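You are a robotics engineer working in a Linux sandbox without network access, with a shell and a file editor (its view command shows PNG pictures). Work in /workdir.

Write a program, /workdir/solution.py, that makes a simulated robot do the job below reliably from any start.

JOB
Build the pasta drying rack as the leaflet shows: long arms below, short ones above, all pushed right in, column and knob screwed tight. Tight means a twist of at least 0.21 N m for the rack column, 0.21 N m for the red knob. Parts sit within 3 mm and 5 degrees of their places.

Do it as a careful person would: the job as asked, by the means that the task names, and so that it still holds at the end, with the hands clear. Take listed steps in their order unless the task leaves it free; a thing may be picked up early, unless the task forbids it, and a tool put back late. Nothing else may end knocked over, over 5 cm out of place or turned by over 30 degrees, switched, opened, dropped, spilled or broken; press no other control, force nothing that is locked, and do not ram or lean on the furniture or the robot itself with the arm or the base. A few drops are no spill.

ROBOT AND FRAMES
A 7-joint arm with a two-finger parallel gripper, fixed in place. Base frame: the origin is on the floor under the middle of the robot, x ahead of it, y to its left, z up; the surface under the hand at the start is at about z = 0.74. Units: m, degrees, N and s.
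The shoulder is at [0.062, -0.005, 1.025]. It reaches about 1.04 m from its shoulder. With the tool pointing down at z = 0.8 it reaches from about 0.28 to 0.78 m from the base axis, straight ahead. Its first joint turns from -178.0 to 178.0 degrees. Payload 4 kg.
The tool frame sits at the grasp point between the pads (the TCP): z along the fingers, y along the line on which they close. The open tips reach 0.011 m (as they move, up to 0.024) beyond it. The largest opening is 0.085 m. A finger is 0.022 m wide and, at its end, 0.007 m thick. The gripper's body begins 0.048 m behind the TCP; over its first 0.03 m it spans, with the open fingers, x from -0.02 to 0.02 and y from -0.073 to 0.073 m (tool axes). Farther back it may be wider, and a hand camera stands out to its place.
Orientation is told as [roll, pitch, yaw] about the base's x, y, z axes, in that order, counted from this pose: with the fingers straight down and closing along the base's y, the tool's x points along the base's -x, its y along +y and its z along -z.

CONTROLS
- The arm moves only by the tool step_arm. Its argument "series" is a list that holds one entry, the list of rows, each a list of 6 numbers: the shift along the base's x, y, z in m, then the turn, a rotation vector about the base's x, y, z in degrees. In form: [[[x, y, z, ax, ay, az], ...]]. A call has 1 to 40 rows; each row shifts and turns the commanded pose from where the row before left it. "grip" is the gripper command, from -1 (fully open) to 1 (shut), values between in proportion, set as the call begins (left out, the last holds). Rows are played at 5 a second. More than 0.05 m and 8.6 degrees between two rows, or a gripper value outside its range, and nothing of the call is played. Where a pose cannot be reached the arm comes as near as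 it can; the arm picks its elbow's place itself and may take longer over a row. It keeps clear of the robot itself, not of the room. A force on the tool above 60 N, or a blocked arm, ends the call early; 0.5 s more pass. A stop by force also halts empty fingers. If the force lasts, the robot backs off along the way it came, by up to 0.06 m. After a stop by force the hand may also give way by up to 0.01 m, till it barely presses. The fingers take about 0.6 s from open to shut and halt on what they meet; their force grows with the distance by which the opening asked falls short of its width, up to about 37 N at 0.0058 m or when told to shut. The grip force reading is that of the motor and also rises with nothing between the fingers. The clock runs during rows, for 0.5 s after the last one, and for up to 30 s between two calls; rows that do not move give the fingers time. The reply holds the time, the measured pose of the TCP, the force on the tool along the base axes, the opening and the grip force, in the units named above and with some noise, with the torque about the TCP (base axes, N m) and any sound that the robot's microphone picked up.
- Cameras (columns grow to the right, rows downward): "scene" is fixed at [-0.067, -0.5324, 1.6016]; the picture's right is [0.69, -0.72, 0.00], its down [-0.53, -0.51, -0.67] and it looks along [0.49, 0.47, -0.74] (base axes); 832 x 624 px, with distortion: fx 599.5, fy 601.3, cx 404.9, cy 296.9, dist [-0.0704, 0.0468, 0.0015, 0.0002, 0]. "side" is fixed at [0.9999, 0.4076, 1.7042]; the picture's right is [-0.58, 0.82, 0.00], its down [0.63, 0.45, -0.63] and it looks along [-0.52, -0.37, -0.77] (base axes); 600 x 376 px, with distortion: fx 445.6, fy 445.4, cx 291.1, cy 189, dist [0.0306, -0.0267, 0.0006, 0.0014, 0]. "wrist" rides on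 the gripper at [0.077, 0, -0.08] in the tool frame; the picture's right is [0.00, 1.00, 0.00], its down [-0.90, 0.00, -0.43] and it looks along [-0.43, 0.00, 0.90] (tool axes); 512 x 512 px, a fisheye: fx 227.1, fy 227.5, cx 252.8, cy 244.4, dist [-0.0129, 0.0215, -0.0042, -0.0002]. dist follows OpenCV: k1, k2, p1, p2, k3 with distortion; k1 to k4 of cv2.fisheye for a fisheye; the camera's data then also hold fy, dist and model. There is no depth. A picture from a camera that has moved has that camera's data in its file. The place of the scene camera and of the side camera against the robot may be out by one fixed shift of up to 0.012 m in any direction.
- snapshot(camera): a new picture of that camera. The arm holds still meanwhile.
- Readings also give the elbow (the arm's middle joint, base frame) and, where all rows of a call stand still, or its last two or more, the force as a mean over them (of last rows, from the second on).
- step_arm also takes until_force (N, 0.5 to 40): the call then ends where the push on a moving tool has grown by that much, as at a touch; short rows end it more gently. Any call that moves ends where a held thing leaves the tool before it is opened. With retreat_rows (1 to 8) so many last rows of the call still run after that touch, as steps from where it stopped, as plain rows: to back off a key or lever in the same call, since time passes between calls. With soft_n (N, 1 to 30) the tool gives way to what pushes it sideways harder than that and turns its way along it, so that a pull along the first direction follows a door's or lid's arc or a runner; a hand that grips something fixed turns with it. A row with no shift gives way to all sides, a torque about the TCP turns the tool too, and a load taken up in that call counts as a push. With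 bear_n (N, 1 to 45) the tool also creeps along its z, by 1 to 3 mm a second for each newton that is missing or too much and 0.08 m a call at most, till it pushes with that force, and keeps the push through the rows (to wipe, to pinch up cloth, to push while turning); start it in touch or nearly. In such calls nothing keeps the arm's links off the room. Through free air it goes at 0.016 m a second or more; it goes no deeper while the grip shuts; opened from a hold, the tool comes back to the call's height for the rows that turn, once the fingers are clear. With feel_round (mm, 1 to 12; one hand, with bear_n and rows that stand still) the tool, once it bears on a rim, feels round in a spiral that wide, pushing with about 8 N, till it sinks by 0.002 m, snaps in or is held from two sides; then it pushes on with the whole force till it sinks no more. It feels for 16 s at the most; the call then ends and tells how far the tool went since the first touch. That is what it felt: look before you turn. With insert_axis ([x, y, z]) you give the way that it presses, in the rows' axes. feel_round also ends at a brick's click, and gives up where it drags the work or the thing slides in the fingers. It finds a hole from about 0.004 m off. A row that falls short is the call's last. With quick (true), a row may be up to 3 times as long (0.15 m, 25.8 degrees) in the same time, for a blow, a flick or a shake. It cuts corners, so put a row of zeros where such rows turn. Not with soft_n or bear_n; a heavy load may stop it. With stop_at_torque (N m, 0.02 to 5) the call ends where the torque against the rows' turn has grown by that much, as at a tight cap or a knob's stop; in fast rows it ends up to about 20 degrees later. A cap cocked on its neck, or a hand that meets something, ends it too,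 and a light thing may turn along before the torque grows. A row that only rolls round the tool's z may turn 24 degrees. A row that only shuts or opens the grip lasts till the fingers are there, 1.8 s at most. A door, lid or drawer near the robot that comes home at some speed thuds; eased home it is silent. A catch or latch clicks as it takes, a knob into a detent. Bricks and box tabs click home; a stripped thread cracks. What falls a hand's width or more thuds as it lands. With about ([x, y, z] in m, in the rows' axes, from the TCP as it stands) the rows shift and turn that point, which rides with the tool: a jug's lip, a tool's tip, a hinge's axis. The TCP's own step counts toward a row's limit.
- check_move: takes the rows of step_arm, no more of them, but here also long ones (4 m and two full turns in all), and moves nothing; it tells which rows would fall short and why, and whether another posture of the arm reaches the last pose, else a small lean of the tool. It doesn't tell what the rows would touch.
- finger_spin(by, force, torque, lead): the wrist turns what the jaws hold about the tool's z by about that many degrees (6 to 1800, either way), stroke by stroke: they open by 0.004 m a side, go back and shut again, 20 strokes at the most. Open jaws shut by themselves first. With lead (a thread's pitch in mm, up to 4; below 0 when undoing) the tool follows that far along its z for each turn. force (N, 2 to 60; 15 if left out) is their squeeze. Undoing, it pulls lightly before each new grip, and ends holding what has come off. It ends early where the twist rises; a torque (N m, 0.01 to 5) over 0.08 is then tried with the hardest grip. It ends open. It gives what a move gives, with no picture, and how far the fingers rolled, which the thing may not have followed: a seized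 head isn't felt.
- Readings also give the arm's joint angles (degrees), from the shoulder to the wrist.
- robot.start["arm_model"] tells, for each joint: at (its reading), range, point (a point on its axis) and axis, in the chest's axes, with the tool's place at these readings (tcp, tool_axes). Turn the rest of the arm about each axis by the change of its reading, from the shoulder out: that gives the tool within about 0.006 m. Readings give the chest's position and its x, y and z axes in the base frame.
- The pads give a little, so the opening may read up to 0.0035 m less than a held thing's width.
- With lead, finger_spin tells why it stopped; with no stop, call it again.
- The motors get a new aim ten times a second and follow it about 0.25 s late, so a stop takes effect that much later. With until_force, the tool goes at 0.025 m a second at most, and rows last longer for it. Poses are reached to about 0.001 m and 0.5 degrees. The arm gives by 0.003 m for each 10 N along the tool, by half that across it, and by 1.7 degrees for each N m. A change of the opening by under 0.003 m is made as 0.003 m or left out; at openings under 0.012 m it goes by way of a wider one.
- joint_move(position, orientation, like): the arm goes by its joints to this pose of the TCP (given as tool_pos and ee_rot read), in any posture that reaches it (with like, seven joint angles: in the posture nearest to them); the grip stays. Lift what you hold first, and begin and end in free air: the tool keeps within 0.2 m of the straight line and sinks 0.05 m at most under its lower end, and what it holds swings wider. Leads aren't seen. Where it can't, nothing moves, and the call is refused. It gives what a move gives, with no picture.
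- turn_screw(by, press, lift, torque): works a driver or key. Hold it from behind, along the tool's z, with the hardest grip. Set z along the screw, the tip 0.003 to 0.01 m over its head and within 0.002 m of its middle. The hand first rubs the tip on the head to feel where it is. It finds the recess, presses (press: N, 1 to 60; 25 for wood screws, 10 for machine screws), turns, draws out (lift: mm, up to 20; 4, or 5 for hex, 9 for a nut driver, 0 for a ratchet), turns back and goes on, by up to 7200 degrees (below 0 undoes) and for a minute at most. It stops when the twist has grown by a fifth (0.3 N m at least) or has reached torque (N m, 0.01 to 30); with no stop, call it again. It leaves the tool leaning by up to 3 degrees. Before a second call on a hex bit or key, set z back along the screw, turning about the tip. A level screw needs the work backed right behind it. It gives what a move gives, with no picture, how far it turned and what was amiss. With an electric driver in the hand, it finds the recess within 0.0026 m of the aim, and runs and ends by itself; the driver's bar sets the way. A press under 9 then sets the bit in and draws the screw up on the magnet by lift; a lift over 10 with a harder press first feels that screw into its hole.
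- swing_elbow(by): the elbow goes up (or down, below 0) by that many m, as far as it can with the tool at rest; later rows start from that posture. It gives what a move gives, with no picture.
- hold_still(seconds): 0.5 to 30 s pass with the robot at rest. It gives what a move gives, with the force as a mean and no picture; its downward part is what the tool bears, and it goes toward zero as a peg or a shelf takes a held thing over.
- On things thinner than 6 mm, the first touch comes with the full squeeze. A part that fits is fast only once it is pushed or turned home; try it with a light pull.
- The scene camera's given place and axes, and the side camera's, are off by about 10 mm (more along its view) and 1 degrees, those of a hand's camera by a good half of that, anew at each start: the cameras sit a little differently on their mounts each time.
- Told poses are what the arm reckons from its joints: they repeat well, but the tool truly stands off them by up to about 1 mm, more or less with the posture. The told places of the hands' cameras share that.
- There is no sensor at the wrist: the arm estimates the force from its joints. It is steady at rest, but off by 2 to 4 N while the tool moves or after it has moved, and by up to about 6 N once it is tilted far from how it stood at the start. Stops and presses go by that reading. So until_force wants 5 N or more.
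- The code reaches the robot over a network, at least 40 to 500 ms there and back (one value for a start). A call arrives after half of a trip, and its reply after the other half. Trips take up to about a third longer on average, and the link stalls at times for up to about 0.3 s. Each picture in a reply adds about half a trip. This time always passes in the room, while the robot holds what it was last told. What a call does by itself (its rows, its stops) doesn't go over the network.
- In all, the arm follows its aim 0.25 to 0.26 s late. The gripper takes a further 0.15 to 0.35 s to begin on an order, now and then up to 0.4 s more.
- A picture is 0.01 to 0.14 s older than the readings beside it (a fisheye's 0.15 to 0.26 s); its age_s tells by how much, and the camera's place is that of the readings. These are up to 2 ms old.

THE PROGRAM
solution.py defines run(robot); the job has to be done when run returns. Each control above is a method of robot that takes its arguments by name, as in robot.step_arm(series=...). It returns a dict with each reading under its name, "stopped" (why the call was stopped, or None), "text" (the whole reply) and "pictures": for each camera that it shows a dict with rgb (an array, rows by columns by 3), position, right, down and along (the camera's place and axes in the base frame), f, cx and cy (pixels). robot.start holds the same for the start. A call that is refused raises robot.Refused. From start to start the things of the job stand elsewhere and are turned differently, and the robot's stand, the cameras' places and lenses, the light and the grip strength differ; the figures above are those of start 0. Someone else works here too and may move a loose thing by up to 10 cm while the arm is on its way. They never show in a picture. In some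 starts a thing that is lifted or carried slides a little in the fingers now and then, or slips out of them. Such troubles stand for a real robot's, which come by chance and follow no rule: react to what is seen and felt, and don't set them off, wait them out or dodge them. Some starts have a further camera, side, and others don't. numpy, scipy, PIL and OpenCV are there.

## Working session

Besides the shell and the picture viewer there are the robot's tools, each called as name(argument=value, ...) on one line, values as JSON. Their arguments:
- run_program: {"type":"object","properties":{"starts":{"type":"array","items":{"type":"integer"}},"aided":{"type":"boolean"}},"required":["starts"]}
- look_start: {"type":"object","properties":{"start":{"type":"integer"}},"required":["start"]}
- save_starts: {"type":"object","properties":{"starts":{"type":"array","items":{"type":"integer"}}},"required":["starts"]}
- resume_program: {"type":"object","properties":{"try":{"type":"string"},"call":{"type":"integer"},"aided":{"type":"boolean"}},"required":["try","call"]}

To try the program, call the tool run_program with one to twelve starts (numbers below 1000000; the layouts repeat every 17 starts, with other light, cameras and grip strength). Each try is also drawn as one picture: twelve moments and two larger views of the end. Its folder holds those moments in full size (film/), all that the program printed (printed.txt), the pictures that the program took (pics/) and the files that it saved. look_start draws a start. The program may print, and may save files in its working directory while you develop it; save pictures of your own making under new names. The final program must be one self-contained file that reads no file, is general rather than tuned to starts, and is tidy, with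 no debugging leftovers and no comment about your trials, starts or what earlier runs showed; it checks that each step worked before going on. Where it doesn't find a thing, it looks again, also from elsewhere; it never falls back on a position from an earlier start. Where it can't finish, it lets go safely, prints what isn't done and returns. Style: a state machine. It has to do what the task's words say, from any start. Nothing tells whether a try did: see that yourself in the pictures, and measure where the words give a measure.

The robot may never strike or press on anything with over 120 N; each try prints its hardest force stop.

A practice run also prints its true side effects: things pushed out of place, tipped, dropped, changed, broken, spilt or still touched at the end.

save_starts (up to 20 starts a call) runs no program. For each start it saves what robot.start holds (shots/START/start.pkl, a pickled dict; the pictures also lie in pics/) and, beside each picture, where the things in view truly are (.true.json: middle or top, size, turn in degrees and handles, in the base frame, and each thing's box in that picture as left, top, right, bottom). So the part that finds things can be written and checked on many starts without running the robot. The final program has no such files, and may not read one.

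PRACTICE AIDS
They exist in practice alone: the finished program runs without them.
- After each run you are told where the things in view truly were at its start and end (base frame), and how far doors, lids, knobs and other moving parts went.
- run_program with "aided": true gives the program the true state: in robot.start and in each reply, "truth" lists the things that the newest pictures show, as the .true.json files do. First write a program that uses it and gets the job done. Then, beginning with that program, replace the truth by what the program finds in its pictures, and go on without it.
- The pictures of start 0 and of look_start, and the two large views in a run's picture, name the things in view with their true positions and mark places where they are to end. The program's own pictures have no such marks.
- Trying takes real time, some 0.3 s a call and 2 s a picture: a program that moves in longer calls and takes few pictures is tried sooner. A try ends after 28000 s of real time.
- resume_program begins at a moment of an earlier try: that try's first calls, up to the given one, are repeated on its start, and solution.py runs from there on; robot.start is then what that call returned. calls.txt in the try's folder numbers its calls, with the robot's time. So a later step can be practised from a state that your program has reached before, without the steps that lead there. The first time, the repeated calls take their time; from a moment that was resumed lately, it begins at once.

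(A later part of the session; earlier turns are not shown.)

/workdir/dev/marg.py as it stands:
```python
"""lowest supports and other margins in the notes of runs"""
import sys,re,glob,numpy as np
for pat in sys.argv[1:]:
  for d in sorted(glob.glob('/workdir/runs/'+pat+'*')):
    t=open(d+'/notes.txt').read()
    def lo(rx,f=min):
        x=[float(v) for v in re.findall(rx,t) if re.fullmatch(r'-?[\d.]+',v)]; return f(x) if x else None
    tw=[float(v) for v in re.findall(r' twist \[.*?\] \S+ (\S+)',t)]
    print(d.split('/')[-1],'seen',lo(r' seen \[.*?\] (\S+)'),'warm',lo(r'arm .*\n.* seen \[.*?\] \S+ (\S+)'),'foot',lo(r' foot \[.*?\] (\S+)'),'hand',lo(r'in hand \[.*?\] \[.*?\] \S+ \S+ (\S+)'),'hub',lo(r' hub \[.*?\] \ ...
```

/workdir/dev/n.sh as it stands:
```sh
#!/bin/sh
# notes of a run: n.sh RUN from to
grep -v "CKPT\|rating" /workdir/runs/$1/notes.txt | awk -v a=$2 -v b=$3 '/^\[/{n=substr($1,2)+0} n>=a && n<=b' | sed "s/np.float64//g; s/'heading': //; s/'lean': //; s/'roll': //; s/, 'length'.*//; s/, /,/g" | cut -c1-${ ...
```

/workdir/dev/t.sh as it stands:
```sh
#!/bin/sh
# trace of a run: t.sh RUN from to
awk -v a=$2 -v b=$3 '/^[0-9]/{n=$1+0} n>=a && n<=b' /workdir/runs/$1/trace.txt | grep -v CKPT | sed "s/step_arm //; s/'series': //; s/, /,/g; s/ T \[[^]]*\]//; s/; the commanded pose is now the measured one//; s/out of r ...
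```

run_program(starts=[41,60,44,45,63,47,48,49,50], aided=true)

```text
start 41: the program ran to its end; ended at 1221 s after 424 calls; force stops 0; side effects: none; picture: runs/035_start41/film.png
truly, at the start (base frame, m): marble foot middle [0.487, 0.221, 0.768], turned -57.0 degrees; dark foot collar middle [0.55, -0.341, 0.749], turned 8.0 degrees; large hub middle [0.382, -0.068, 0.752], turned -141.0 degrees; long rack arm middle [0.45, 0.622, 0.758], turned -89.0 degrees; long rack arm middle [0.45, 0.584, 0.758], turned -89.0 degrees; long rack arm middle [0.451, 0.546, 0.758], turned -89.0 degrees; long rack arm middle [0.451, 0.508, 0.758], turned -89.0 degrees; long rack arm middle [0.452, 0.47, 0.758], turned -89.0 degrees; long rack arm middle [0.453, 0.432, 0.758], turned -89.0 degrees; spacer sleeve middle [0.659, -0.354, 0.758], turned -27.0 degrees; small hub middle [0.442, 0.046, 0.752], turned -43.0 degrees; short rack arm middle [0.498, -0.126, 0.758], turned -84.0 degrees; short rack arm middle [0.502, -0.164, 0.758], turned -84.0 degrees; short rack arm middle [0.506, -0.202, 0.758], turned -84.0 degrees; short rack arm middle [0.51, -0.239, 0.758], turned -84.0 degrees; rack column middle [0.624, -0.16, 0.754], turned -79.0 degrees
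truly, at the end (base frame, m): marble foot middle [0.487, 0.221, 0.768], turned -58.0 degrees; dark foot collar middle [0.487, 0.221, 0.776], turned 68.0 degrees; large hub middle [0.487, 0.221, 0.902], turned -145.0 degrees; long rack arm middle [0.402, 0.262, 0.899], turned -116.0 degrees; long rack arm middle [0.409, 0.167, 0.899], turned -56.0 degrees; long rack arm middle [0.496, 0.126, 0.899], turned 5.0 degrees; long rack arm middle [0.574, 0.182, 0.899], turned 66.0 degrees; long rack arm middle [0.564, 0.276, 0.899], turned 126.0 degrees; long rack arm middle [0.477, 0.315, 0.899], turned -173.0 degrees; spacer sleeve middle [0.487, 0.221, 0.932], turned 8.0 degrees; small hub middle [0.487, 0.221, 0.962], turned 65.0 degrees; short rack arm middle [0.547, 0.192, 0.961], turned 64.0 degrees; short rack arm middle [0.516, 0.28, 0.961], turned 154.0 degrees; short rack arm middle [0.428, 0.25, 0.961], turned -116.0 degrees; short rack arm middle [0.458, 0.162, 0.96], turned -27.0 degrees; rack column middle [0.487, 0.221, 0.885], turned 134.0 degrees
The rack is built.
t 1220.3 calls 424

start 60: the program ran to its end; ended at 1418 s after 512 calls; force stops 0; side effects: none; picture: runs/035_start60/film.png
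truly, at the start (base frame, m): marble foot middle [0.45, 0.392, 0.768], turned 10.0 degrees; dark foot collar middle [0.469, 0.064, 0.749], turned 179.0 degrees; large hub middle [0.268, 0.23, 0.752], turned 143.0 degrees; long rack arm middle [0.041, 0.527, 0.758], turned -10.0 degrees; long rack arm middle [0.079, 0.52, 0.758], turned -10.0 degrees; long rack arm middle [0.116, 0.514, 0.758], turned -10.0 degrees; long rack arm middle [0.153, 0.507, 0.758], turned -10.0 degrees; long rack arm middle [0.191, 0.5, 0.758], turned -10.0 degrees; long rack arm middle [0.228, 0.493, 0.758], turned -10.0 degrees; spacer sleeve middle [0.767, 0.067, 0.758], turned -92.0 degrees; small hub middle [0.549, -0.043, 0.752], turned -95.0 degrees; short rack arm middle [0.524, 0.185, 0.758], turned -37.0 degrees; short rack arm middle [0.555, 0.162, 0.758], turned -37.0 degrees; short rack arm middle [0.585, 0.139, 0.758], turned -37.0 degrees; short rack arm middle [0.616, 0.116, 0.758], turned -37.0 degrees; rack column middle [0.808, 0.213, 0.754], turned -173.0 degrees
truly, at the end (base frame, m): marble foot middle [0.45, 0.392, 0.768], turned 10.0 degrees; dark foot collar middle [0.45, 0.392, 0.776], turned -122.0 degrees; large hub middle [0.45, 0.392, 0.902], turned 50.0 degrees; long rack arm middle [0.357, 0.41, 0.899], turned -101.0 degrees; long rack arm middle [0.388, 0.32, 0.899], turned -40.0 degrees; long rack arm middle [0.48, 0.302, 0.899], turned 19.0 degrees; long rack arm middle [0.543, 0.377, 0.899], turned 82.0 degrees; long rack arm middle [0.51, 0.465, 0.9], turned 141.0 degrees; long rack arm middle [0.416, 0.48, 0.9], turned -159.0 degrees; spacer sleeve middle [0.449, 0.392, 0.932], turned -68.0 degrees; small hub middle [0.45, 0.392, 0.962],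 turned 80.0 degrees; short rack arm middle [0.515, 0.38, 0.96], turned 79.0 degrees; short rack arm middle [0.46, 0.457, 0.96], turned 171.0 degrees; short rack arm middle [0.384, 0.405, 0.96], turned -101.0 degrees; short rack arm middle [0.438, 0.327, 0.96], turned -10.0 degrees; rack column middle [0.45, 0.392, 0.885], turned -91.0 degrees
Trouble: the long arm misses its socket.
Trouble: the long arm misses its socket.
The rack is built.
t 1417.1 calls 512

start 44: the program ran to its end; ended at 1255 s after 486 calls; force stops 0; side effects: none; picture: runs/035_start44/film.png
truly, at the start (base frame, m): marble foot middle [0.456, 0.127, 0.768], turned 84.0 degrees; dark foot collar middle [0.361, -0.434, 0.749], turned 56.0 degrees; large hub middle [0.347, -0.235, 0.752], turned -134.0 degrees; long rack arm middle [0.405, 0.502, 0.758], turned -90.0 degrees; long rack arm middle [0.405, 0.464, 0.758], turned -90.0 degrees; long rack arm middle [0.404, 0.426, 0.758], turned -90.0 degrees; long rack arm middle [0.404, 0.388, 0.758], turned -90.0 degrees; long rack arm middle [0.404, 0.35, 0.758], turned -90.0 degrees; long rack arm middle [0.404, 0.312, 0.758], turned -90.0 degrees; spacer sleeve middle [0.509, -0.453, 0.758], turned 154.0 degrees; small hub middle [0.475, -0.097, 0.752], turned 33.0 degrees; short rack arm middle [0.465, -0.193, 0.758], turned -90.0 degrees; short rack arm middle [0.465, -0.231, 0.758], turned -90.0 degrees; short rack arm middle [0.465, -0.269, 0.758], turned -90.0 degrees; short rack arm middle [0.465, -0.307, 0.758], turned -90.0 degrees; rack column middle [0.487, -0.365, 0.754], turned 174.0 degrees
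truly, at the end (base frame, m): marble foot middle [0.455, 0.127, 0.768], turned 81.0 degrees; dark foot collar middle [0.455, 0.126, 0.776], turned 119.0 degrees; large hub middle [0.455, 0.126, 0.902], turned -62.0 degrees; long rack arm middle [0.412, 0.211, 0.9], turned -153.0 degrees; long rack arm middle [0.504, 0.207, 0.9], turned 149.0 degrees; long rack arm middle [0.55, 0.123, 0.9], turned 88.0 degrees; long rack arm middle [0.499, 0.042, 0.9], turned 28.0 degrees; long rack arm middle [0.406, 0.046, 0.899], turned -31.0 degrees; long rack arm middle [0.361, 0.129, 0.901], turned -91.0 degrees; spacer sleeve middle [0.455, 0.127, 0.932], turned -132.0 degrees; small hub middle [0.455, 0.127, 0.962], turned 177.0 degrees; short rack arm middle [0.521, 0.124, 0.96], turned 87.0 degrees; short rack arm middle [0.457, 0.193, 0.961], turned -2.0 degrees; short rack arm middle [0.389, 0.13, 0.961], turned -93.0 degrees; short rack arm middle [0.451, 0.061, 0.961], turned -4.0 degrees; rack column middle [0.455, 0.127, 0.885], turned 103.0 degrees
Trouble: the collar slipped out of the fingers.
Trouble: the long arm has slid in the fingers.
Trouble: the short arm slipped out of the fingers.
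Trouble: the red knob is not where it was seen.
The rack is built.
t 1254.8 calls 486

start 45: the program ran to its end; ended at 1308 s after 450 calls; force stops 0; side effects: none; picture: runs/035_start45/film.png
truly, at the start (base frame, m): marble foot middle [0.412, 0.378, 0.768], turned -64.0 degrees; dark foot collar middle [0.282, 0.245, 0.749], turned 159.0 degrees; large hub middle [0.656, 0.123, 0.752], turned 164.0 degrees; long rack arm middle [0.036, 0.605, 0.758], turned -35.0 degrees; long rack arm middle [0.068, 0.584, 0.758], turned -35.0 degrees; long rack arm middle [0.099, 0.562, 0.758], turned -35.0 degrees; long rack arm middle [0.13, 0.54, 0.758], turned -35.0 degrees; long rack arm middle [0.161, 0.519, 0.758], turned -35.0 degrees; long rack arm middle [0.192, 0.497, 0.758], turned -35.0 degrees; spacer sleeve middle [0.494, 0.177, 0.758], turned -97.0 degrees; small hub middle [0.331, 0.177, 0.752], turned -110.0 degrees; short rack arm middle [0.526, 0.088, 0.758], turned -49.0 degrees; short rack arm middle [0.551, 0.06, 0.758], turned -49.0 degrees; short rack arm middle [0.575, 0.031, 0.758], turned -49.0 degrees; short rack arm middle [0.6, 0.002, 0.758], turned -49.0 degrees; rack column middle [0.843, 0.161, 0.754], turned 84.0 degrees
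truly, at the end (base frame, m): marble foot middle [0.412, 0.378, 0.768], turned -64.0 degrees; dark foot collar middle [0.412, 0.378, 0.776], turned 137.0 degrees; large hub middle [0.412, 0.378, 0.902], turned -146.0 degrees; long rack arm middle [0.328, 0.421, 0.9], turned -118.0 degrees; long rack arm middle [0.333, 0.326, 0.9], turned -57.0 degrees; long rack arm middle [0.419, 0.283, 0.901], turned 4.0 degrees; long rack arm middle [0.497, 0.335, 0.9], turned 63.0 degrees; long rack arm middle [0.49, 0.432, 0.899], turned 126.0 degrees; long rack arm middle [0.406, 0.472, 0.901], turned -176.0 degrees; spacer sleeve middle [0.412, 0.378, 0.932], turned -134.0 degrees; small hub middle [0.412, 0.378, 0.962], turned -145.0 degrees; short rack arm middle [0.466, 0.417, 0.96], turned 126.0 degrees; short rack arm middle [0.373, 0.432, 0.961], turned -144.0 degrees; short rack arm middle [0.358, 0.339, 0.961], turned -55.0 degrees; short rack arm middle [0.448, 0.323, 0.96], turned 33.0 degrees; rack column middle [0.412, 0.378, 0.885], turned -38.0 degrees
Trouble: the spacer sleeve is not where it was seen.
The rack is built.
t 1307.5 calls 450

start 63: the program ran to its end; ended at 1249 s after 424 calls; force stops 0; side effects: none; picture: runs/035_start63/film.png
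truly, at the start (base frame, m): marble foot middle [0.427, 0.144, 0.768], turned 86.0 degrees; dark foot collar middle [0.482, -0.161, 0.749], turned 149.0 degrees; large hub middle [0.453, -0.02, 0.752], turned 67.0 degrees; long rack arm middle [0.405, 0.473, 0.758], turned -78.0 degrees; long rack arm middle [0.413, 0.435, 0.758], turned -78.0 degrees; long rack arm middle [0.421, 0.398, 0.758], turned -78.0 degrees; long rack arm middle [0.429, 0.361, 0.758], turned -78.0 degrees; long rack arm middle [0.437, 0.324, 0.758], turned -78.0 degrees; long rack arm middle [0.445, 0.287, 0.758], turned -78.0 degrees; spacer sleeve middle [0.675, -0.114, 0.758], turned -103.0 degrees; small hub middle [0.317, -0.134, 0.752], turned 108.0 degrees; short rack arm middle [0.364, -0.222, 0.758], turned -84.0 degrees; short rack arm middle [0.368, -0.259, 0.758], turned -84.0 degrees; short rack arm middle [0.372, -0.297, 0.758], turned -84.0 degrees; short rack arm middle [0.376, -0.335, 0.758], turned -84.0 degrees; rack column middle [0.746, -0.367, 0.754], turned -106.0 degrees
truly, at the end (base frame, m): marble foot middle [0.427, 0.143, 0.768], turned 86.0 degrees; dark foot collar middle [0.426, 0.143, 0.776], turned -170.0 degrees; large hub middle [0.427, 0.143, 0.902], turned -37.0 degrees; long rack arm middle [0.439, 0.237, 0.9], turned 173.0 degrees; long rack arm middle [0.353, 0.202, 0.9], turned -129.0 degrees; long rack arm middle [0.339, 0.107, 0.901], turned -67.0 degrees; long rack arm middle [0.415, 0.049, 0.901], turned -7.0 degrees; long rack arm middle [0.501, 0.084, 0.899], turned 53.0 degrees; long rack arm middle [0.514, 0.181, 0.899], turned 114.0 degrees; spacer sleeve middle [0.427, 0.144, 0.932], turned -82.0 degrees; small hub middle [0.427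, 0.144, 0.962], turned -158.0 degrees; short rack arm middle [0.488, 0.169, 0.961], turned 112.0 degrees; short rack arm middle [0.401, 0.205, 0.961], turned -158.0 degrees; short rack arm middle [0.365, 0.118, 0.961], turned -68.0 degrees; short rack arm middle [0.452, 0.083, 0.96], turned 24.0 degrees; rack column middle [0.427, 0.143, 0.885], turned 57.0 degrees
The rack is built.
t 1248.9 calls 424

start 47: the program ran to its end; ended at 1368 s after 432 calls; force stops 0; side effects: none; picture: runs/035_start47/film.png
truly, at the start (base frame, m): marble foot middle [0.468, 0.253, 0.768], turned -97.0 degrees; dark foot collar middle [0.3, 0.027, 0.749], turned 158.0 degrees; large hub middle [0.312, -0.167, 0.752], turned 164.0 degrees; long rack arm middle [0.487, 0.598, 0.758], turned -96.0 degrees; long rack arm middle [0.483, 0.56, 0.758], turned -96.0 degrees; long rack arm middle [0.479, 0.523, 0.758], turned -96.0 degrees; long rack arm middle [0.475, 0.485, 0.758], turned -96.0 degrees; long rack arm middle [0.47, 0.447, 0.758], turned -96.0 degrees; long rack arm middle [0.466, 0.409, 0.758], turned -96.0 degrees; spacer sleeve middle [0.397, -0.235, 0.758], turned -106.0 degrees; small hub middle [0.335, -0.345, 0.752], turned -8.0 degrees; short rack arm middle [0.461, -0.024, 0.758], turned -106.0 degrees; short rack arm middle [0.45, -0.061, 0.758], turned -106.0 degrees; short rack arm middle [0.44, -0.097, 0.758], turned -106.0 degrees; short rack arm middle [0.43, -0.134, 0.758], turned -106.0 degrees; rack column middle [0.584, -0.217, 0.754], turned -104.0 degrees
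truly, at the end (base frame, m): marble foot middle [0.468, 0.253, 0.768], turned -97.0 degrees; dark foot collar middle [0.469, 0.252, 0.776], turned 117.0 degrees; large hub middle [0.468, 0.253, 0.902], turned 92.0 degrees; long rack arm middle [0.471, 0.158, 0.9], turned 2.0 degrees; long rack arm middle [0.551, 0.208, 0.9], turned 61.0 degrees; long rack arm middle [0.548, 0.302, 0.9], turned -58.0 degrees; long rack arm middle [0.465, 0.348, 0.899], turned 1.0 degrees; long rack arm middle [0.384, 0.298, 0.899], turned 62.0 degrees; long rack arm middle [0.386, 0.204, 0.899], turned 121.0 degrees; spacer sleeve middle [0.468, 0.253, 0.932], turned -84.0 degrees; small hub middle [0.468, 0.253, 0.962], turned -29.0 degrees; short rack arm middle [0.411, 0.287, 0.96], turned 58.0 degrees; short rack arm middle [0.499, 0.311, 0.96], turned -29.0 degrees; short rack arm middle [0.525, 0.22, 0.96], turned -121.0 degrees; short rack arm middle [0.436, 0.195, 0.96], turned 150.0 degrees; rack column middle [0.468, 0.253, 0.885], turned 122.0 degrees
The rack is built.
t 1367.0 calls 432

start 48: the program ran to its end; ended at 567 s after 190 calls; force stops 0; side effects: none; picture: runs/035_start48/film.png
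truly, at the start (base frame, m): marble foot middle [0.4, 0.423, 0.768], turned 102.0 degrees; dark foot collar middle [0.639, 0.326, 0.749], turned 140.0 degrees; large hub middle [0.627, 0.045, 0.752], turned -31.0 degrees; long rack arm middle [0.148, 0.678, 0.758], turned -66.0 degrees; long rack arm middle [0.164, 0.643, 0.758], turned -66.0 degrees; long rack arm middle [0.179, 0.608, 0.758], turned -66.0 degrees; long rack arm middle [0.194, 0.573, 0.758], turned -66.0 degrees; long rack arm middle [0.209, 0.538, 0.758], turned -66.0 degrees; long rack arm middle [0.224, 0.504, 0.758], turned -66.0 degrees; spacer sleeve middle [0.737, -0.045, 0.758], turned 96.0 degrees; small hub middle [0.795, 0.16, 0.752], turned -98.0 degrees; short rack arm middle [0.513, 0.224, 0.758], turned -29.0 degrees; short rack arm middle [0.547, 0.205, 0.758], turned -29.0 degrees; short rack arm middle [0.58, 0.186, 0.758], turned -29.0 degrees; short rack arm middle [0.613, 0.168, 0.758], turned -29.0 degrees; rack column middle [0.846, 0.165, 0.754], turned 103.0 degrees
truly, at the end (base frame, m): marble foot middle [0.4, 0.423, 0.768], turned 102.0 degrees; dark foot collar middle [0.399, 0.423, 0.776], turned 159.0 degrees; large hub middle [0.4, 0.423, 0.902], turned -7.0 degrees; long rack arm middle [0.152, 0.67, 0.758], turned -67.0 degrees; long rack arm middle [0.167, 0.635, 0.758], turned -67.0 degrees; long rack arm middle [0.182, 0.6, 0.758], turned -67.0 degrees; long rack arm middle [0.197, 0.565, 0.758], turned -67.0 degrees; long rack arm middle [0.212, 0.53, 0.758], turned -67.0 degrees; long rack arm middle [0.229, 0.496, 0.758], turned -67.0 degrees; spacer sleeve middle [0.737, -0.045, 0.758], turned 96.0 degrees; small hub middle [0.794, 0.155, 0.752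], turned -98.0 degrees; short rack arm middle [0.513, 0.224, 0.758], turned -29.0 degrees; short rack arm middle [0.547, 0.205, 0.758], turned -29.0 degrees; short rack arm middle [0.58, 0.186, 0.758], turned -29.0 degrees; short rack arm middle [0.613, 0.168, 0.758], turned -29.0 degrees; rack column middle [0.4, 0.423, 0.885], turned -35.0 degrees
Trouble: a move did not arrive: out of reach.
Trouble: a move did not arrive: out of reach.
Trouble: a move did not arrive: out of reach.
Trouble: a move did not arrive: out of reach.
Trouble: a move did not arrive: out of reach.
Trouble: a move did not arrive: out of reach.
Trouble: a move did not arrive: out of reach.
Trouble: a move did not arrive: out of reach.
Not done: fitting 6 x long arm, 1 x spacer sleeve, 1 x small hub, 4 x short arm, 1 x red knob; tightening the red knob.
t 567.0 calls 190

start 49: the program ran to its end; ended at 1472 s after 509 calls; force stops 0; side effects: none; picture: runs/035_start49/film.png
truly, at the start (base frame, m): marble foot middle [0.391, 0.38, 0.768], turned 33.0 degrees; dark foot collar middle [0.422, 0.154, 0.749], turned 67.0 degrees; large hub middle [0.752, 0.083, 0.752], turned -35.0 degrees; long rack arm middle [0.165, 0.706, 0.758], turned -80.0 degrees; long rack arm middle [0.172, 0.669, 0.758], turned -80.0 degrees; long rack arm middle [0.179, 0.631, 0.758], turned -80.0 degrees; long rack arm middle [0.185, 0.594, 0.758], turned -80.0 degrees; long rack arm middle [0.192, 0.556, 0.758], turned -80.0 degrees; long rack arm middle [0.199, 0.519, 0.758], turned -80.0 degrees; spacer sleeve middle [0.562, 0.441, 0.758], turned 3.0 degrees; small hub middle [0.542, 0.127, 0.752], turned -54.0 degrees; short rack arm middle [0.584, 0.257, 0.758], turned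 -45.0 degrees; short rack arm middle [0.611, 0.231, 0.758], turned -45.0 degrees; short rack arm middle [0.638, 0.204, 0.758], turned -45.0 degrees; short rack arm middle [0.665, 0.177, 0.758], turned -45.0 degrees; rack column middle [0.805, -0.012, 0.754], turned -108.0 degrees
truly, at the end (base frame, m): marble foot middle [0.391, 0.38, 0.768], turned 33.0 degrees; dark foot collar middle [0.39, 0.38, 0.776], turned 87.0 degrees; large hub middle [0.391, 0.38, 0.902], turned -47.0 degrees; long rack arm middle [0.327, 0.449, 0.9], turned -137.0 degrees; long rack arm middle [0.299, 0.36, 0.9], turned -78.0 degrees; long rack arm middle [0.362, 0.29, 0.9], turned -18.0 degrees; long rack arm middle [0.456, 0.31, 0.899], turned 43.0 degrees; long rack arm middle [0.484, 0.401, 0.899], turned 103.0 degrees; long rack arm middle [0.417, 0.471, 0.899], turned 165.0 degrees; spacer sleeve middle [0.391, 0.38, 0.932], turned -56.0 degrees; small hub middle [0.391, 0.38, 0.962], turned 15.0 degrees; short rack arm middle [0.455, 0.399, 0.96], turned 106.0 degrees; short rack arm middle [0.373, 0.444, 0.961], turned -164.0 degrees; short rack arm middle [0.328, 0.362, 0.96], turned -73.0 degrees; short rack arm middle [0.407, 0.316, 0.96], turned 13.0 degrees; rack column middle [0.391, 0.38, 0.885], turned -85.0 degrees
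Trouble: the spacer sleeve is not where it was seen.
The rack is built.
t 1470.9 calls 509

start 50: the program ran to its end; ended at 1163 s after 424 calls; force stops 0; side effects: none; picture: runs/035_start50/film.png
truly, at the start (base frame, m): marble foot middle [0.45, 0.368, 0.768], turned 40.0 degrees; dark foot collar middle [0.264, 0.306, 0.749], turned -130.0 degrees; large hub middle [0.405, 0.197, 0.752], turned 174.0 degrees; long rack arm middle [0.19, 0.673, 0.758], turned -54.0 degrees; long rack arm middle [0.212, 0.642, 0.758], turned -54.0 degrees; long rack arm middle [0.235, 0.612, 0.758], turned -54.0 degrees; long rack arm middle [0.257, 0.581, 0.758], turned -54.0 degrees; long rack arm middle [0.28, 0.55, 0.758], turned -54.0 degrees; long rack arm middle [0.302, 0.52, 0.758], turned -54.0 degrees; spacer sleeve middle [0.756, 0.311, 0.758], turned -160.0 degrees; small hub middle [0.591, 0.018, 0.752], turned -33.0 degrees; short rack arm middle [0.527, 0.221, 0.758], turned -43.0 degrees; short rack arm middle [0.555, 0.195, 0.758], turned -43.0 degrees; short rack arm middle [0.583, 0.17, 0.758], turned -43.0 degrees; short rack arm middle [0.611, 0.144, 0.758], turned -43.0 degrees; rack column middle [0.768, 0.123, 0.754], turned -45.0 degrees
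truly, at the end (base frame, m): marble foot middle [0.45, 0.367, 0.768], turned 39.0 degrees; dark foot collar middle [0.45, 0.367, 0.776], turned -136.0 degrees; large hub middle [0.45, 0.367, 0.902], turned 72.0 degrees; long rack arm middle [0.387, 0.437, 0.9], turned -138.0 degrees; long rack arm middle [0.357, 0.35, 0.9], turned -80.0 degrees; long rack arm middle [0.418, 0.278, 0.9], turned -20.0 degrees; long rack arm middle [0.513, 0.295, 0.899], turned 41.0 degrees; long rack arm middle [0.543, 0.385, 0.899], turned 101.0 degrees; long rack arm middle [0.479, 0.457, 0.9], turned 163.0 degrees; spacer sleeve middle [0.45, 0.367, 0.932], turned 180.0 degrees; small hub middle [0.45, 0.367, 0.962], turned 102.0 degrees; short rack arm middle [0.515, 0.382, 0.96], turned 102.0 degrees; short rack arm middle [0.436, 0.432, 0.96], turned -168.0 degrees; short rack arm middle [0.385, 0.353, 0.961], turned -78.0 degrees; short rack arm middle [0.464, 0.303, 0.96], turned 12.0 degrees; rack column middle [0.45, 0.367, 0.885], turned 125.0 degrees
Trouble: there is no clear way for the hand.
The rack is built.
t 1163.2 calls 424
```

```bash
cd /workdir; python3 dev/marg.py 035; sh dev/n.sh 035_start48 110 200 | head -50; sh dev/t.sh 035_start48 120 150 300
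```

```text
035_start41 seen 0.85 warm 0.7 foot 0.61 hand 0.56 hub 0.67 far 0.84 seat 0.57 out 0.3 0.89 miss 0 felt 2 short 0 route 0 tw [0.28, 0.2] mount 0.98
035_start44 seen 0.0 warm 0.69 foot 0.64 hand 0.58 hub 0.58 far 0.81 seat 0.49 out 0.9 0.79 miss 1 felt 2 short 0 route 0 tw [0.59, 0.57] mount 0.98
035_start45 seen 0.0 warm 1.09 foot 0.53 hand 0.59 hub 0.45 far 0.86 seat 0.72 out 5.4 0.79 miss 0 felt 5 short 0 route 0 tw [0.2, 0.28] mount 0.96
035_start47 seen 0.8 warm 0.93 foot 0.57 hand 0.53 hub 0.65 far 0.76 seat 0.47 out 0.1 0.8 miss 0 felt 1 short 0 route 0 tw [0.42, 0.5] mount 0.92
035_start48 seen 0.86 warm 0.72 foot 0.54 hand 0.61 hub None far 0.88 seat 0.66 out None None miss 0 felt 0 short 0 route 0 tw [0.1, 0.34] mount 0.94
035_start49 seen 0.0 warm 0.96 foot 0.52 hand 0.56 hub 0.45 far 0.81 seat 0.56 out 0.3 0.65 miss 0 felt 3 short 0 route 0 tw [0.22, 0.37] mount 0.94
035_start50 seen 0.82 warm 0.8 foot 0.6 hand 0.49 hub 0.41 far 0.89 seat 0.62 out 0.6 0.7 miss 0 felt 0 short 0 route 3 tw [0.4, 0.5] mount 0.97
035_start60 seen 0.79 warm 0.86 foot 0.56 hand 0.49 hub 0.55 far 0.94 seat 0.55 out 6.0 0.77 miss 6 felt 2 short 0 route 1 tw [0.38, 0.19] mount 0.95
035_start63 seen 0.69 warm 0.78 foot 0.42 hand 0.6 hub 0.48 far 0.9 seat 0.52 out 0.4 0.81 miss 0 felt 0 short 0 route 1 tw [0.34, 0.36] mount 0.98
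[111]  seen [0.1,-0.6,0.0] 0.96 0.21
[114]  gripped 0.0576 [-0.3,-0.2,0.9] [ 0.02 -1.24  3.13]
[117]  foot [1.1,-2.5,-0.0] 0.81
[117]  in hand [-0.1,0.7,-0.1] [-0.1,0.7,-0.1] 0.0 0.61 0.61 err ([-0.3,0.6,-0.0],0) ([-1.1,0.5,0.0],0)
[122]  lowered [-0.0,0.1,149.9] [ 0.73 -1.31  2.9 ]
[125]  seated [0.7,0.7,-1.1] [-0.002 -0.     1.   ] 0.66 err ([-0.6,-0.3,1.0],0)
[125] take long arm [224.7,504.0,758.1] {0,20,0
[128]  seen [0.6,-0.7,-0.0] 0.86 0.72
[131]  gripped 0.012 [-0.5,-0.1,0.3] [0.08 0.17 0.11]
[135]  foot [1.6,-1.0,-0.0] 0.58
[135]  far -35.7 0.9 1.3
[136] TROUBLE a move did not arrive: out of reach
[139]  foot [1.9,-0.9,-0.0] 0.58
[139]  far -35.7 0.94 1.3
[140] TROUBLE a move did not arrive: out of reach
[142]  foot [2.3,-0.9,-0.0] 0.55
[142]  far -36.1 0.88 0.9
[143] TROUBLE a move did not arrive: out of reach
[147] take long arm [225.2,503.4,758.1] {0,20,0
[150]  seen [2.5,-5.0,-0.0] 0.91 0.76
[154]  gripped 0.012 [-0.7,-0.1,1.4] [ 1.21 -0.8   2.1 ]
[158]  foot [2.0,-1.0,-0.0] 0.56
[158]  far -35.7 0.9 1.3
[159] TROUBLE a move did not arrive: out of reach
[161]  foot [1.8,-1.0,-0.0] 0.56
[161]  far -35.3 0.88 1.7
[162] TROUBLE a move did not arrive: out of reach
[164]  foot [1.7,-0.8,-0.0] 0.57
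[164]  far -35.7 0.88 1.3
[165] TROUBLE a move did not arrive: out of reach
[169] take long arm [227.6,498.6,758.1] {0,20,0
[172]  seen [0.6,0.1,-0.0] 0.94 0.96
[175]  gripped 0.012 [-0.5,0.4,0.5] [0.13 0.3  0.12]
[179]  foot [1.8,-0.8,-0.0] 0.59
[179]  far -35.7 0.89 1.3
[180] TROUBLE a move did not arrive: out of reach
[182]  foot [1.6,-0.9,-0.0] 0.61
[182]  far -36.1 0.91 0.9
[183] TROUBLE a move did not arrive: out of reach
120 {(3,[0.1,0.1,-0.5,0,-0,-0.0])} -> t 433.6 [0.4008,0.4189,1.0151] [0,40,-75.1] F [1.2,-1,1.7] op 0.0576 34.9 q [19,26,-16,94,-39,54,94] 
121 {(3,[0.1,-0.1,0.4,0,0,-0.0])} -> t 434.9 [0.4012,0.419,1.0156] [0,40,-75.1] F [1,-0.8,1.3] op 0.0576 34.6 q [19,26,-16,94,-39,55,94] 
122 {(23,[0,0,-100.9,0,0,0.0]),'until_force': 9} -> t 440.2 [0.4009,0.4189,0.9166] [-0.1,40,-75.2] F [1.1,-0.9,3.2] op 0.0576 34.2 q [18,35,-18,101,-45,42,107] 
#  lowered [-0,0.1,149.9] [ 0.73 -1.31  2.9 ]
123 {(1,[0,0,0,0,0,0.0]),'grip': -0.7317647058823529} -> t 441.5 [0.4008,0.4189,0.9154] [-0.1,40,-75.2] F [0.7,-1.4,1.7] op 0.0736 0.0 q [18,35,-18,101,-45,42,107] 
124 {(6,[18.1,-67.6,20,0,0,0.0])} -> t 443.4 [0.419,0.3517,0.9355] [-0.1,40.1,-75.1] F [1.5,-0.7,2.4] op 0.0736 0.1 q [10,32,-16,103,-44,49,112] 
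125   pic 20
#  seated [0.7,0.7,-1.1] [-0.002 -0.     1.   ] 0.66 err ([-0.6,-0.3,1.0],0)
# rating 16.4
# take long arm [224.7,504,758.1] {'heading': 0,'lean': 20,'roll': 0,'length': np.float64(0.065),'width': None}
126 {(1,[0,0,0,0,0,0.0]),'grip': 0.48235294117647065} -> t 445.8 [0.419,0.3518,0.9354] [-0.1,40.1,-75.2] F [1.8,-0.9,2.5] op 0.0223 0.0 q [10,32,-16,103,-44,49,112] 
127 {(21,[-216.1,143.7,-120.4,-34.9,-11,-74.1])} -> t 453.6 [0.2034,0.4949,0.8149] [0,20.2,-157.2] F [-0.3,1.2,0.6] op 0.0223 0.1 q [95,39,16,104,15,29,-73] 
128   pic 21
#  seen [0.6,-0.7,-0.0] 0.86 0.72
129 {(3,[0.7,-0.9,-10,0,-0,0.6])} -> t 455.6 [0.2044,0.4943,0.8043] [0,20.2,-156.7] F [-0.8,0.8,0.5] op 0.0223 0.0 q [95,40,16,104,15,27,-73] 
130 {(5,[-0.6,-0.3,-30,0,0,0.0]),'until_force': 12} -> t 457.9 [0.2033,0.4938,0.7744] [0,20.2,-156.7] F [0.1,0.2,0.1] op 0.0223 0.0 q [96,44,17,105,15,23,-74] 
131 {(1,[0,0,0,0,0,0.0]),'grip': 1.0} -> t 459.2 [0.2033,0.4939,0.7746] [0,20.3,-156.7] F [0,0.2,0.2] op 0.012 34.2 q [96,44,17,105,15,23,-74] 
#  gripped 0.012 [-0.5,-0.1,0.3] [0.08 0.17 0.11]
132 {(4,[0,0,40,-0,-0,0.0])} -> t 460.7 [0.2031,0.4937,0.815] [0,20.2,-156.7] F [0.5,-0.2,0.3] op 0.012 34.6 q [95,39,17,104,15,28,-72] 
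133 {(14,[20.8,31.5,46.6,-1.8,-23.9,-52.4])} -> t 464.2 [0.2243,0.5257,0.8613] [-0.4,42.2,149.6] F [0.5,0,-1.7] op 0.012 35.3 q [107,61,36,63,7,79,-115] 
134 swing_elbow {'by': 0.3} -> t 465.7 [0.2242,0.5258,0.8616] [-0.5,42.2,149.6] F [0.9,0.1,-1.9] op 0.012 34.5 q [101,59,23,63,18,81,-122] OOR: row 1
135   pic 22
#  foot [1.6,-1,-0.0] 0.58
#  far -35.7 0.9 1.3
136 {(9,[131.1,55.3,57.7,16.4,15.3,-35.1])} -> t 468.6 [0.3417,0.5752,0.9139] [-0.6,22.1,117.7] F [0.6,-1,0.2] op 0.012 35.1 q [72,74,20,5,-1,116,-127] OOR: row 7 (row 7: the arm is stretched; short by 0.015 m and 4.0 degrees)
# TROUBLE a move did not arrive: out of reach
137 {(8,[-117.8,-49.9,-52.9,-15.6,-13,31.6])} -> t 471.0 [0.2244,0.5249,0.8603] [-0.1,41.9,149.9] F [1.8,1,-1.8] op 0.012 34.6 q [102,59,24,63,17,80,-121] 
138 swing_elbow {'by': 0.3} -> t 472.3 [0.2245,0.5251,0.8603] [-0.1,41.9,149.8] F [0.8,0.9,-2.0] op 0.012 34.6 q [98,58,17,63,23,82,-125] OOR: row 1
139   pic 23
#  foot [1.9,-0.9,-0.0] 0.58
#  far -35.7 0.94 1.3
140 {(9,[130.8,55.9,59,16.4,14.9,-35.1])} -> t 475.1 [0.3417,0.5746,0.9133] [-0.7,22.4,118.0] F [1.1,-0.3,-1.6] op 0.012 35.1 q [72,73,14,7,4,114,-127] OOR: row 7 (row 7: joint 6 at its end (1 is at the shoulder); short by 0.017 m and 4.0 degrees)
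# TROUBLE a move did not arrive: out of reach
141 {(8,[-117.8,-49.3,-52.3,-15.3,-12.8,31.2])} -> t 477.6 [0.2236,0.5258,0.8607] [0.4,41.9,150.0] F [0,0.5,-1.5] op 0.012 35.0 q [99,59,18,62,21,82,-124] 
142   pic 24
#  foot [2.3,-0.9,-0.0] 0.55
#  far -36.1 0.88 0.9
143 {(9,[132.5,56.2,58,16.5,14.8,-35.7])} -> t 480.3 [0.3401,0.5753,0.9122] [-0.5,22.5,117.8] F [-0.3,0.5,-2.1] op 0.012 34.6 q [72,74,16,4,3,116,-127] OOR: row 7 (row 7: joint 6 at its end (1 is at the shoulder); short by 0.018 m and 5.0 degrees)
# TROUBLE a move did not arrive: out of reach
144 {(16,[-136.8,-81.4,-87.6,-3.6,1.9,85.2])} -> t 484.3 [0.2031,0.4935,0.8238] [-0.2,20.4,-156.8] F [-0.6,-0.4,1.0] op 0.012 34.9 q [88,37,6,104,27,31,-83] 
145 {(8,[0.2,0.4,-50.2,0,0,0.0]),'until_force': 7} -> t 487.4 [0.204,0.4945,0.7746] [-0.2,20.4,-156.8] F [0.7,-0.3,4.4] op 0.012 34.5 q [90,43,9,105,29,24,-86] 
146 {(1,[0,0,0,0,0,0.0]),'grip': 0.48235294117647065} -> t 488.7 [0.2038,0.4944,0.7742] [-0.1,20.4,-156.8] F [0.3,0,3.4] op 0.0221 0.1 q [90,43,9,105,29,24,-86] 
147 {(5,[0,0,50,0,0,-0.0])} -> t 490.4 [0.2035,0.4941,0.8238] [-0.2,20.4,-156.8] F [-0.1,-1,-0.1] op 0.0221 0.0 q [89,37,7,104,27,31,-83] 
# rating 20.3
# take long arm [225.2,503.4,758.1] {'heading': 0,'lean': 20,'roll': 0,'length': np.float64(0.065),'width': None}
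148 {(1,[0,0,0,0,0,0.0]),'grip': 0.48235294117647065} -> t 491.9 [0.2035,0.494,0.8235] [-0.2,20.4,-156.8] F [0,-0.6,-0.1] op 0.0221 0.1 q [89,37,7,104,27,31,-83] 
149 {(3,[0.2,-0.2,-10.1,-0.1,0.3,-0.0])} -> t 493.2 [0.204,0.4935,0.8136] [-0.2,20.4,-156.8] F [-0.6,-1.1,1.5] op 0.0221 0.0 q [89,38,7,104,27,30,-84] 
150   pic 25
#  seen [2.5,-5,-0.0] 0.91 0.76
```

View /workdir/runs/035_start48/film.png

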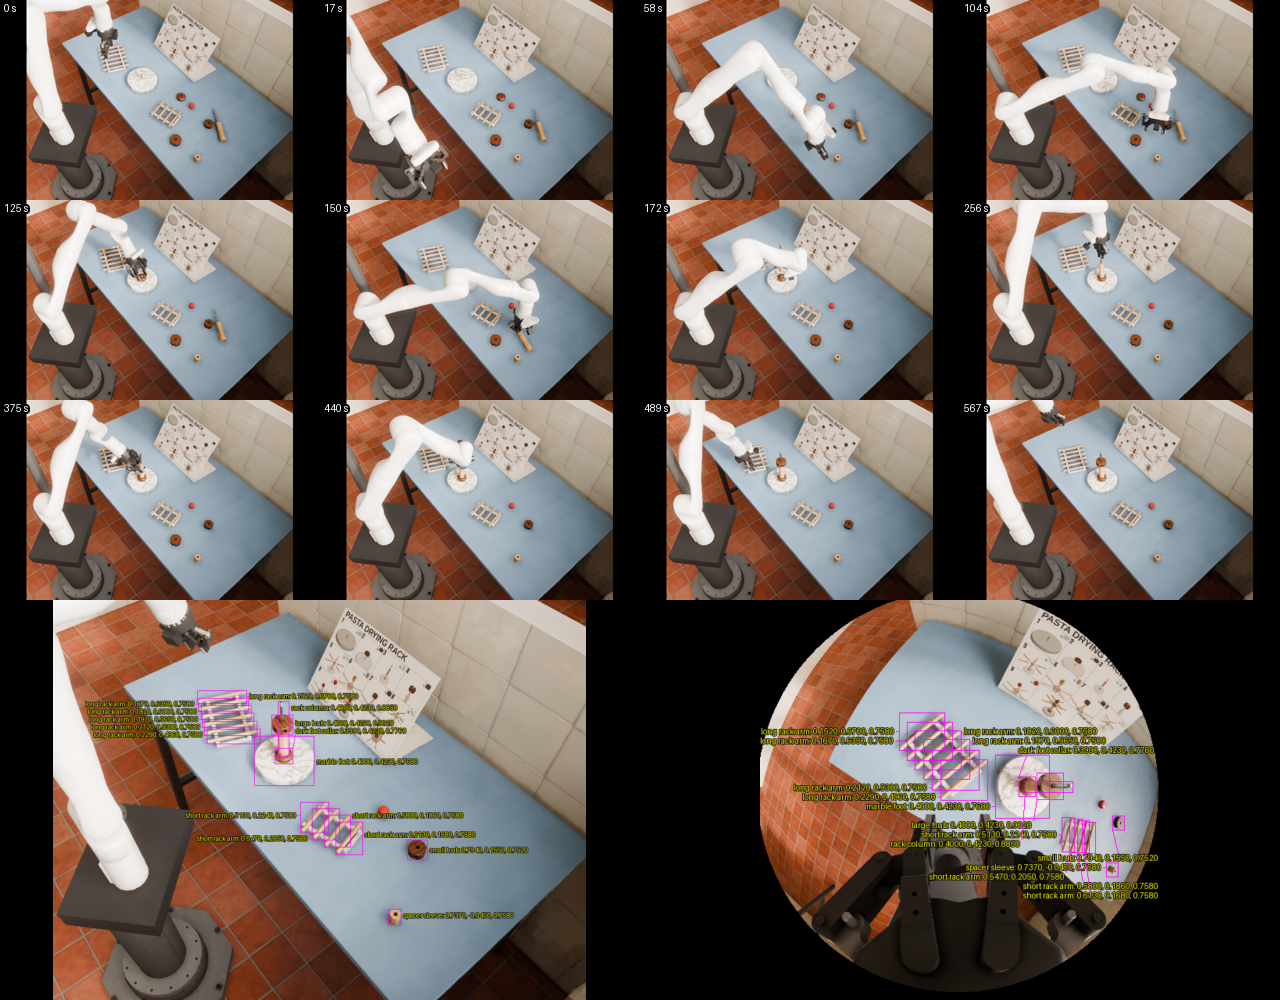

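```bash
cd /workdir; grep -n "TROUBLE" runs/035_start60/notes.txt runs/035_start50/notes.txt runs/035_start44/notes.txt; grep -n "arm out by [3-9]" runs/035*/notes.txt; n=$(grep -m1 " in -" runs/035_start60/notes.txt | sed 's/\[\([0-9]*\)\].*/\1/'); sh dev/n.sh 035_start60 $((n-30)) $((n+100)) 220
```

```text
runs/035_start60/notes.txt:76:[155] TROUBLE the long arm misses its socket
runs/035_start60/notes.txt:102:[197] TROUBLE the long arm misses its socket
runs/035_start50/notes.txt:247:[389] TROUBLE there is no clear way for the hand
runs/035_start44/notes.txt:9:[32] TROUBLE the collar slipped out of the fingers
runs/035_start44/notes.txt:95:[184] TROUBLE the long arm has slid in the fingers
runs/035_start44/notes.txt:224:[367] TROUBLE the short arm slipped out of the fingers
runs/035_start44/notes.txt:282:[451] TROUBLE the red knob is not where it was seen
runs/035_start45/notes.txt:251:[397]  arm out by 5.4 droop -2.9 turn 0.1 0.79 err ([5.7, 0.6, -3.5], -4, -7.5)
runs/035_start45/notes.txt:252:[399]  arm out by 5.4 droop -4.2 turn -1.0 0.82 err ([5.7, 0.6, -3.5], -4, -7.5)
runs/035_start60/notes.txt:255:[419]  arm out by 5.6 droop -3.7 turn 0.7 0.81 err ([6.4, 0.8, -3.8], -4, -8.8)
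runs/035_start60/notes.txt:256:[421]  arm out by 6.0 droop -4.7 turn -0.9 0.86 err ([6.4, 0.8, -3.8], -4, -8.8)
[103]  gripped 0.058 [0.4,-0.5,0.0] [-0.28  0.12 -0.03]
[106]  foot [-0.3,-0.4,-0.0] 0.88
[106]  in hand [0.4,0.1,0.8] [0.4,0.1,0.8] 0.1 0.56 0.57 err ([0.1,-0.4,-0.2],0) ([0.1,-1.2,0.2],0)
[109]  lowered [-0.3,0.4,232.1] [-0.8 -1.6  0.1]
[110]  felt [-0.8,0.9,152.9] [-3.16 -1.17 -0.27]
[113]  seated [-0.7,1.4,-0.7] [ 0.002 -0.003  1.   ] 0.7 err ([-0.1,-1.6,0.9],0)
[113] take long arm [229.9,493.7,757.8] {0,8,0
[116]  seen [-0.9,0.3,-0.0] 0.81 1.11
[121]  gripped 0.012 [0.3,-0.5,-0.6] [-0.31 -1.73 -2.46]
[125]  foot [0.9,-1.1,-0.0] 0.58
[125]  far -0.4 0.98 -0.4
[127]  in hand [-0.5,-0.8,-3.1] [-1.4,-0.9,3.0] 2.2 0.96 0.96 err ([-0.2,-0.3,-0.6],-4,-5.4) ([0.8,-1.1,-0.5],-4,-2.3)
[127]  hub [0.4,-1.0,-0.1] [-0.3  0.6] 0.65 az err -0.4 err ([-0.5,-0.7,0.2],0)
[133]  in -1.3 -0.3 True
[136]  foot [1.2,-1.4,-0.0] 0.56
[136]  far -0.8 0.94 -0.8
[138]  in hand [-0.1,-0.6,-2.8] [-1.0,-0.7,2.9] 2.0 0.96 0.96 err ([0.3,-0.5,-1.0],-4,-6.3) ([0.9,-1.1,-0.9],-4,-3.2)
[138]  hub [0.3,-1.2,-0.1] [0.  0.1] 0.64 az err -0.8 err ([-0.3,-0.5,0.3],0)
[144]  in -1.9 -3.2 True
[147]  foot [1.2,-1.1,-0.0] 0.57
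[147]  far -0.4 0.95 -0.4
[149]  in hand [2.0,-0.5,-3.3] [0.7,-0.6,4.6] 2.8 0.92 0.96 err ([1.9,-0.5,-0.6],-5,-6.5) ([0.5,-1.0,-0.1],-5,-2.0)
[149]  hub [0.5,-1.4,-0.1] [0.  0.5] 0.66 az err -0.4 err ([-0.5,-0.3,0.2],0)
[154]  in -2.4 -1.7 True
[155] TROUBLE the long arm misses its socket
[160] take long arm [229.4,494.0,757.8] {0,8,0
[163]  seen [1.2,4.1,-0.0] 0.79 1.08
[166]  gripped 0.012 [0.5,-0.6,0.4] [ 0.1  -0.24  2.04]
[170]  foot [1.2,-1.1,-0.0] 0.57
[170]  far 0.0 0.96 -1.0
[172]  in hand [-1.1,-0.3,-2.5] [-1.9,-0.4,2.7] 1.8 0.96 0.96 err ([-1.3,-0.1,-0.9],-3,-5.1) ([0.2,-0.4,-0.6],-3,-2.1)
[172]  hub [0.2,-1.3,-0.1] [-0.1  0.3] 0.62 az err -1.0 err ([-0.2,-0.3,0.3],0)
[176]  in -1.5 -0.9 True
[180]  foot [1.4,-1.2,-0.0] 0.56
[180]  far -0.4 0.97 -0.4
[182]  in hand [0.8,-0.9,-1.9] [0.3,-0.9,1.4] 1.1 0.96 0.97 err ([1.1,-0.1,-0.8],-3,-5.1) ([0.6,-1.0,-1.1],-3,-3.8)
[182]  hub [0.4,-1.3,-0.1] [-0.   0.3] 0.66 az err -0.4 err ([-0.5,-0.4,0.2],0)
[188]  in -1.4 -2.0 True
[191]  foot [1.6,-0.9,-0.0] 0.56
[191]  far -1.5 0.94 -0.5
[193]  in hand [0.8,-0.9,-2.1] [0.4,-1.1,1.2] 1.2 0.96 0.97 err ([1.2,0.0,-0.4],-4,-4.1) ([0.7,-1.0,-0.9],-4,-2.9)
[193]  hub [0.6,-1.3,-0.1] [-0.2  0.4] 0.68 az err -1.0 err ([-0.7,-0.4,0.3],0)
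[196]  in -1.3 -1.5 True
[197] TROUBLE the long arm misses its socket
[202] take long arm [231.2,497.9,757.9] {0,8,0
[205]  seen [1.2,2.2,-0.0] 0.83 0.93
[208]  gripped 0.012 [0.1,-0.0,0.1] [ 0.33 -0.68  0.42]
[212]  foot [1.5,-0.7,-0.0] 0.57
[212]  far -1.5 0.97 -0.5
[214]  in hand [-1.0,-0.6,-0.0] [-1.1,-0.4,0.5] 0.2 0.98 0.98 err ([-1.6,-0.3,-0.3],-1,-0.3) ([-0.6,-0.8,0.1],-1,0.3)
[214]  hub [0.2,-1.3,-0.1] [0.6 0.3] 0.68 az err -1.0 err ([-0.3,-0.4,0.3],0)
[217]  in 16.6 -7.8 True
[218]  swung 62.0 None
[219]  in 16.6 -2.6 True
[223]  arm out by 0.2 droop -6.8 turn 0.6 0.94 err ([0.9,0.5,-4.8],-4,-10.8)
[223] take long arm [191.9,500.9,757.8] {0,20,-22
[226]  seen [1.4,1.0,-0.0] 0.92 1.03
[229]  gripped 0.012 [0.0,-0.6,-0.6] [-0.12 -1.87  0.28]
[232]  foot [1.0,0.3,-0.0] 0.58
[232]  far 0.8 1.08 -0.2
```

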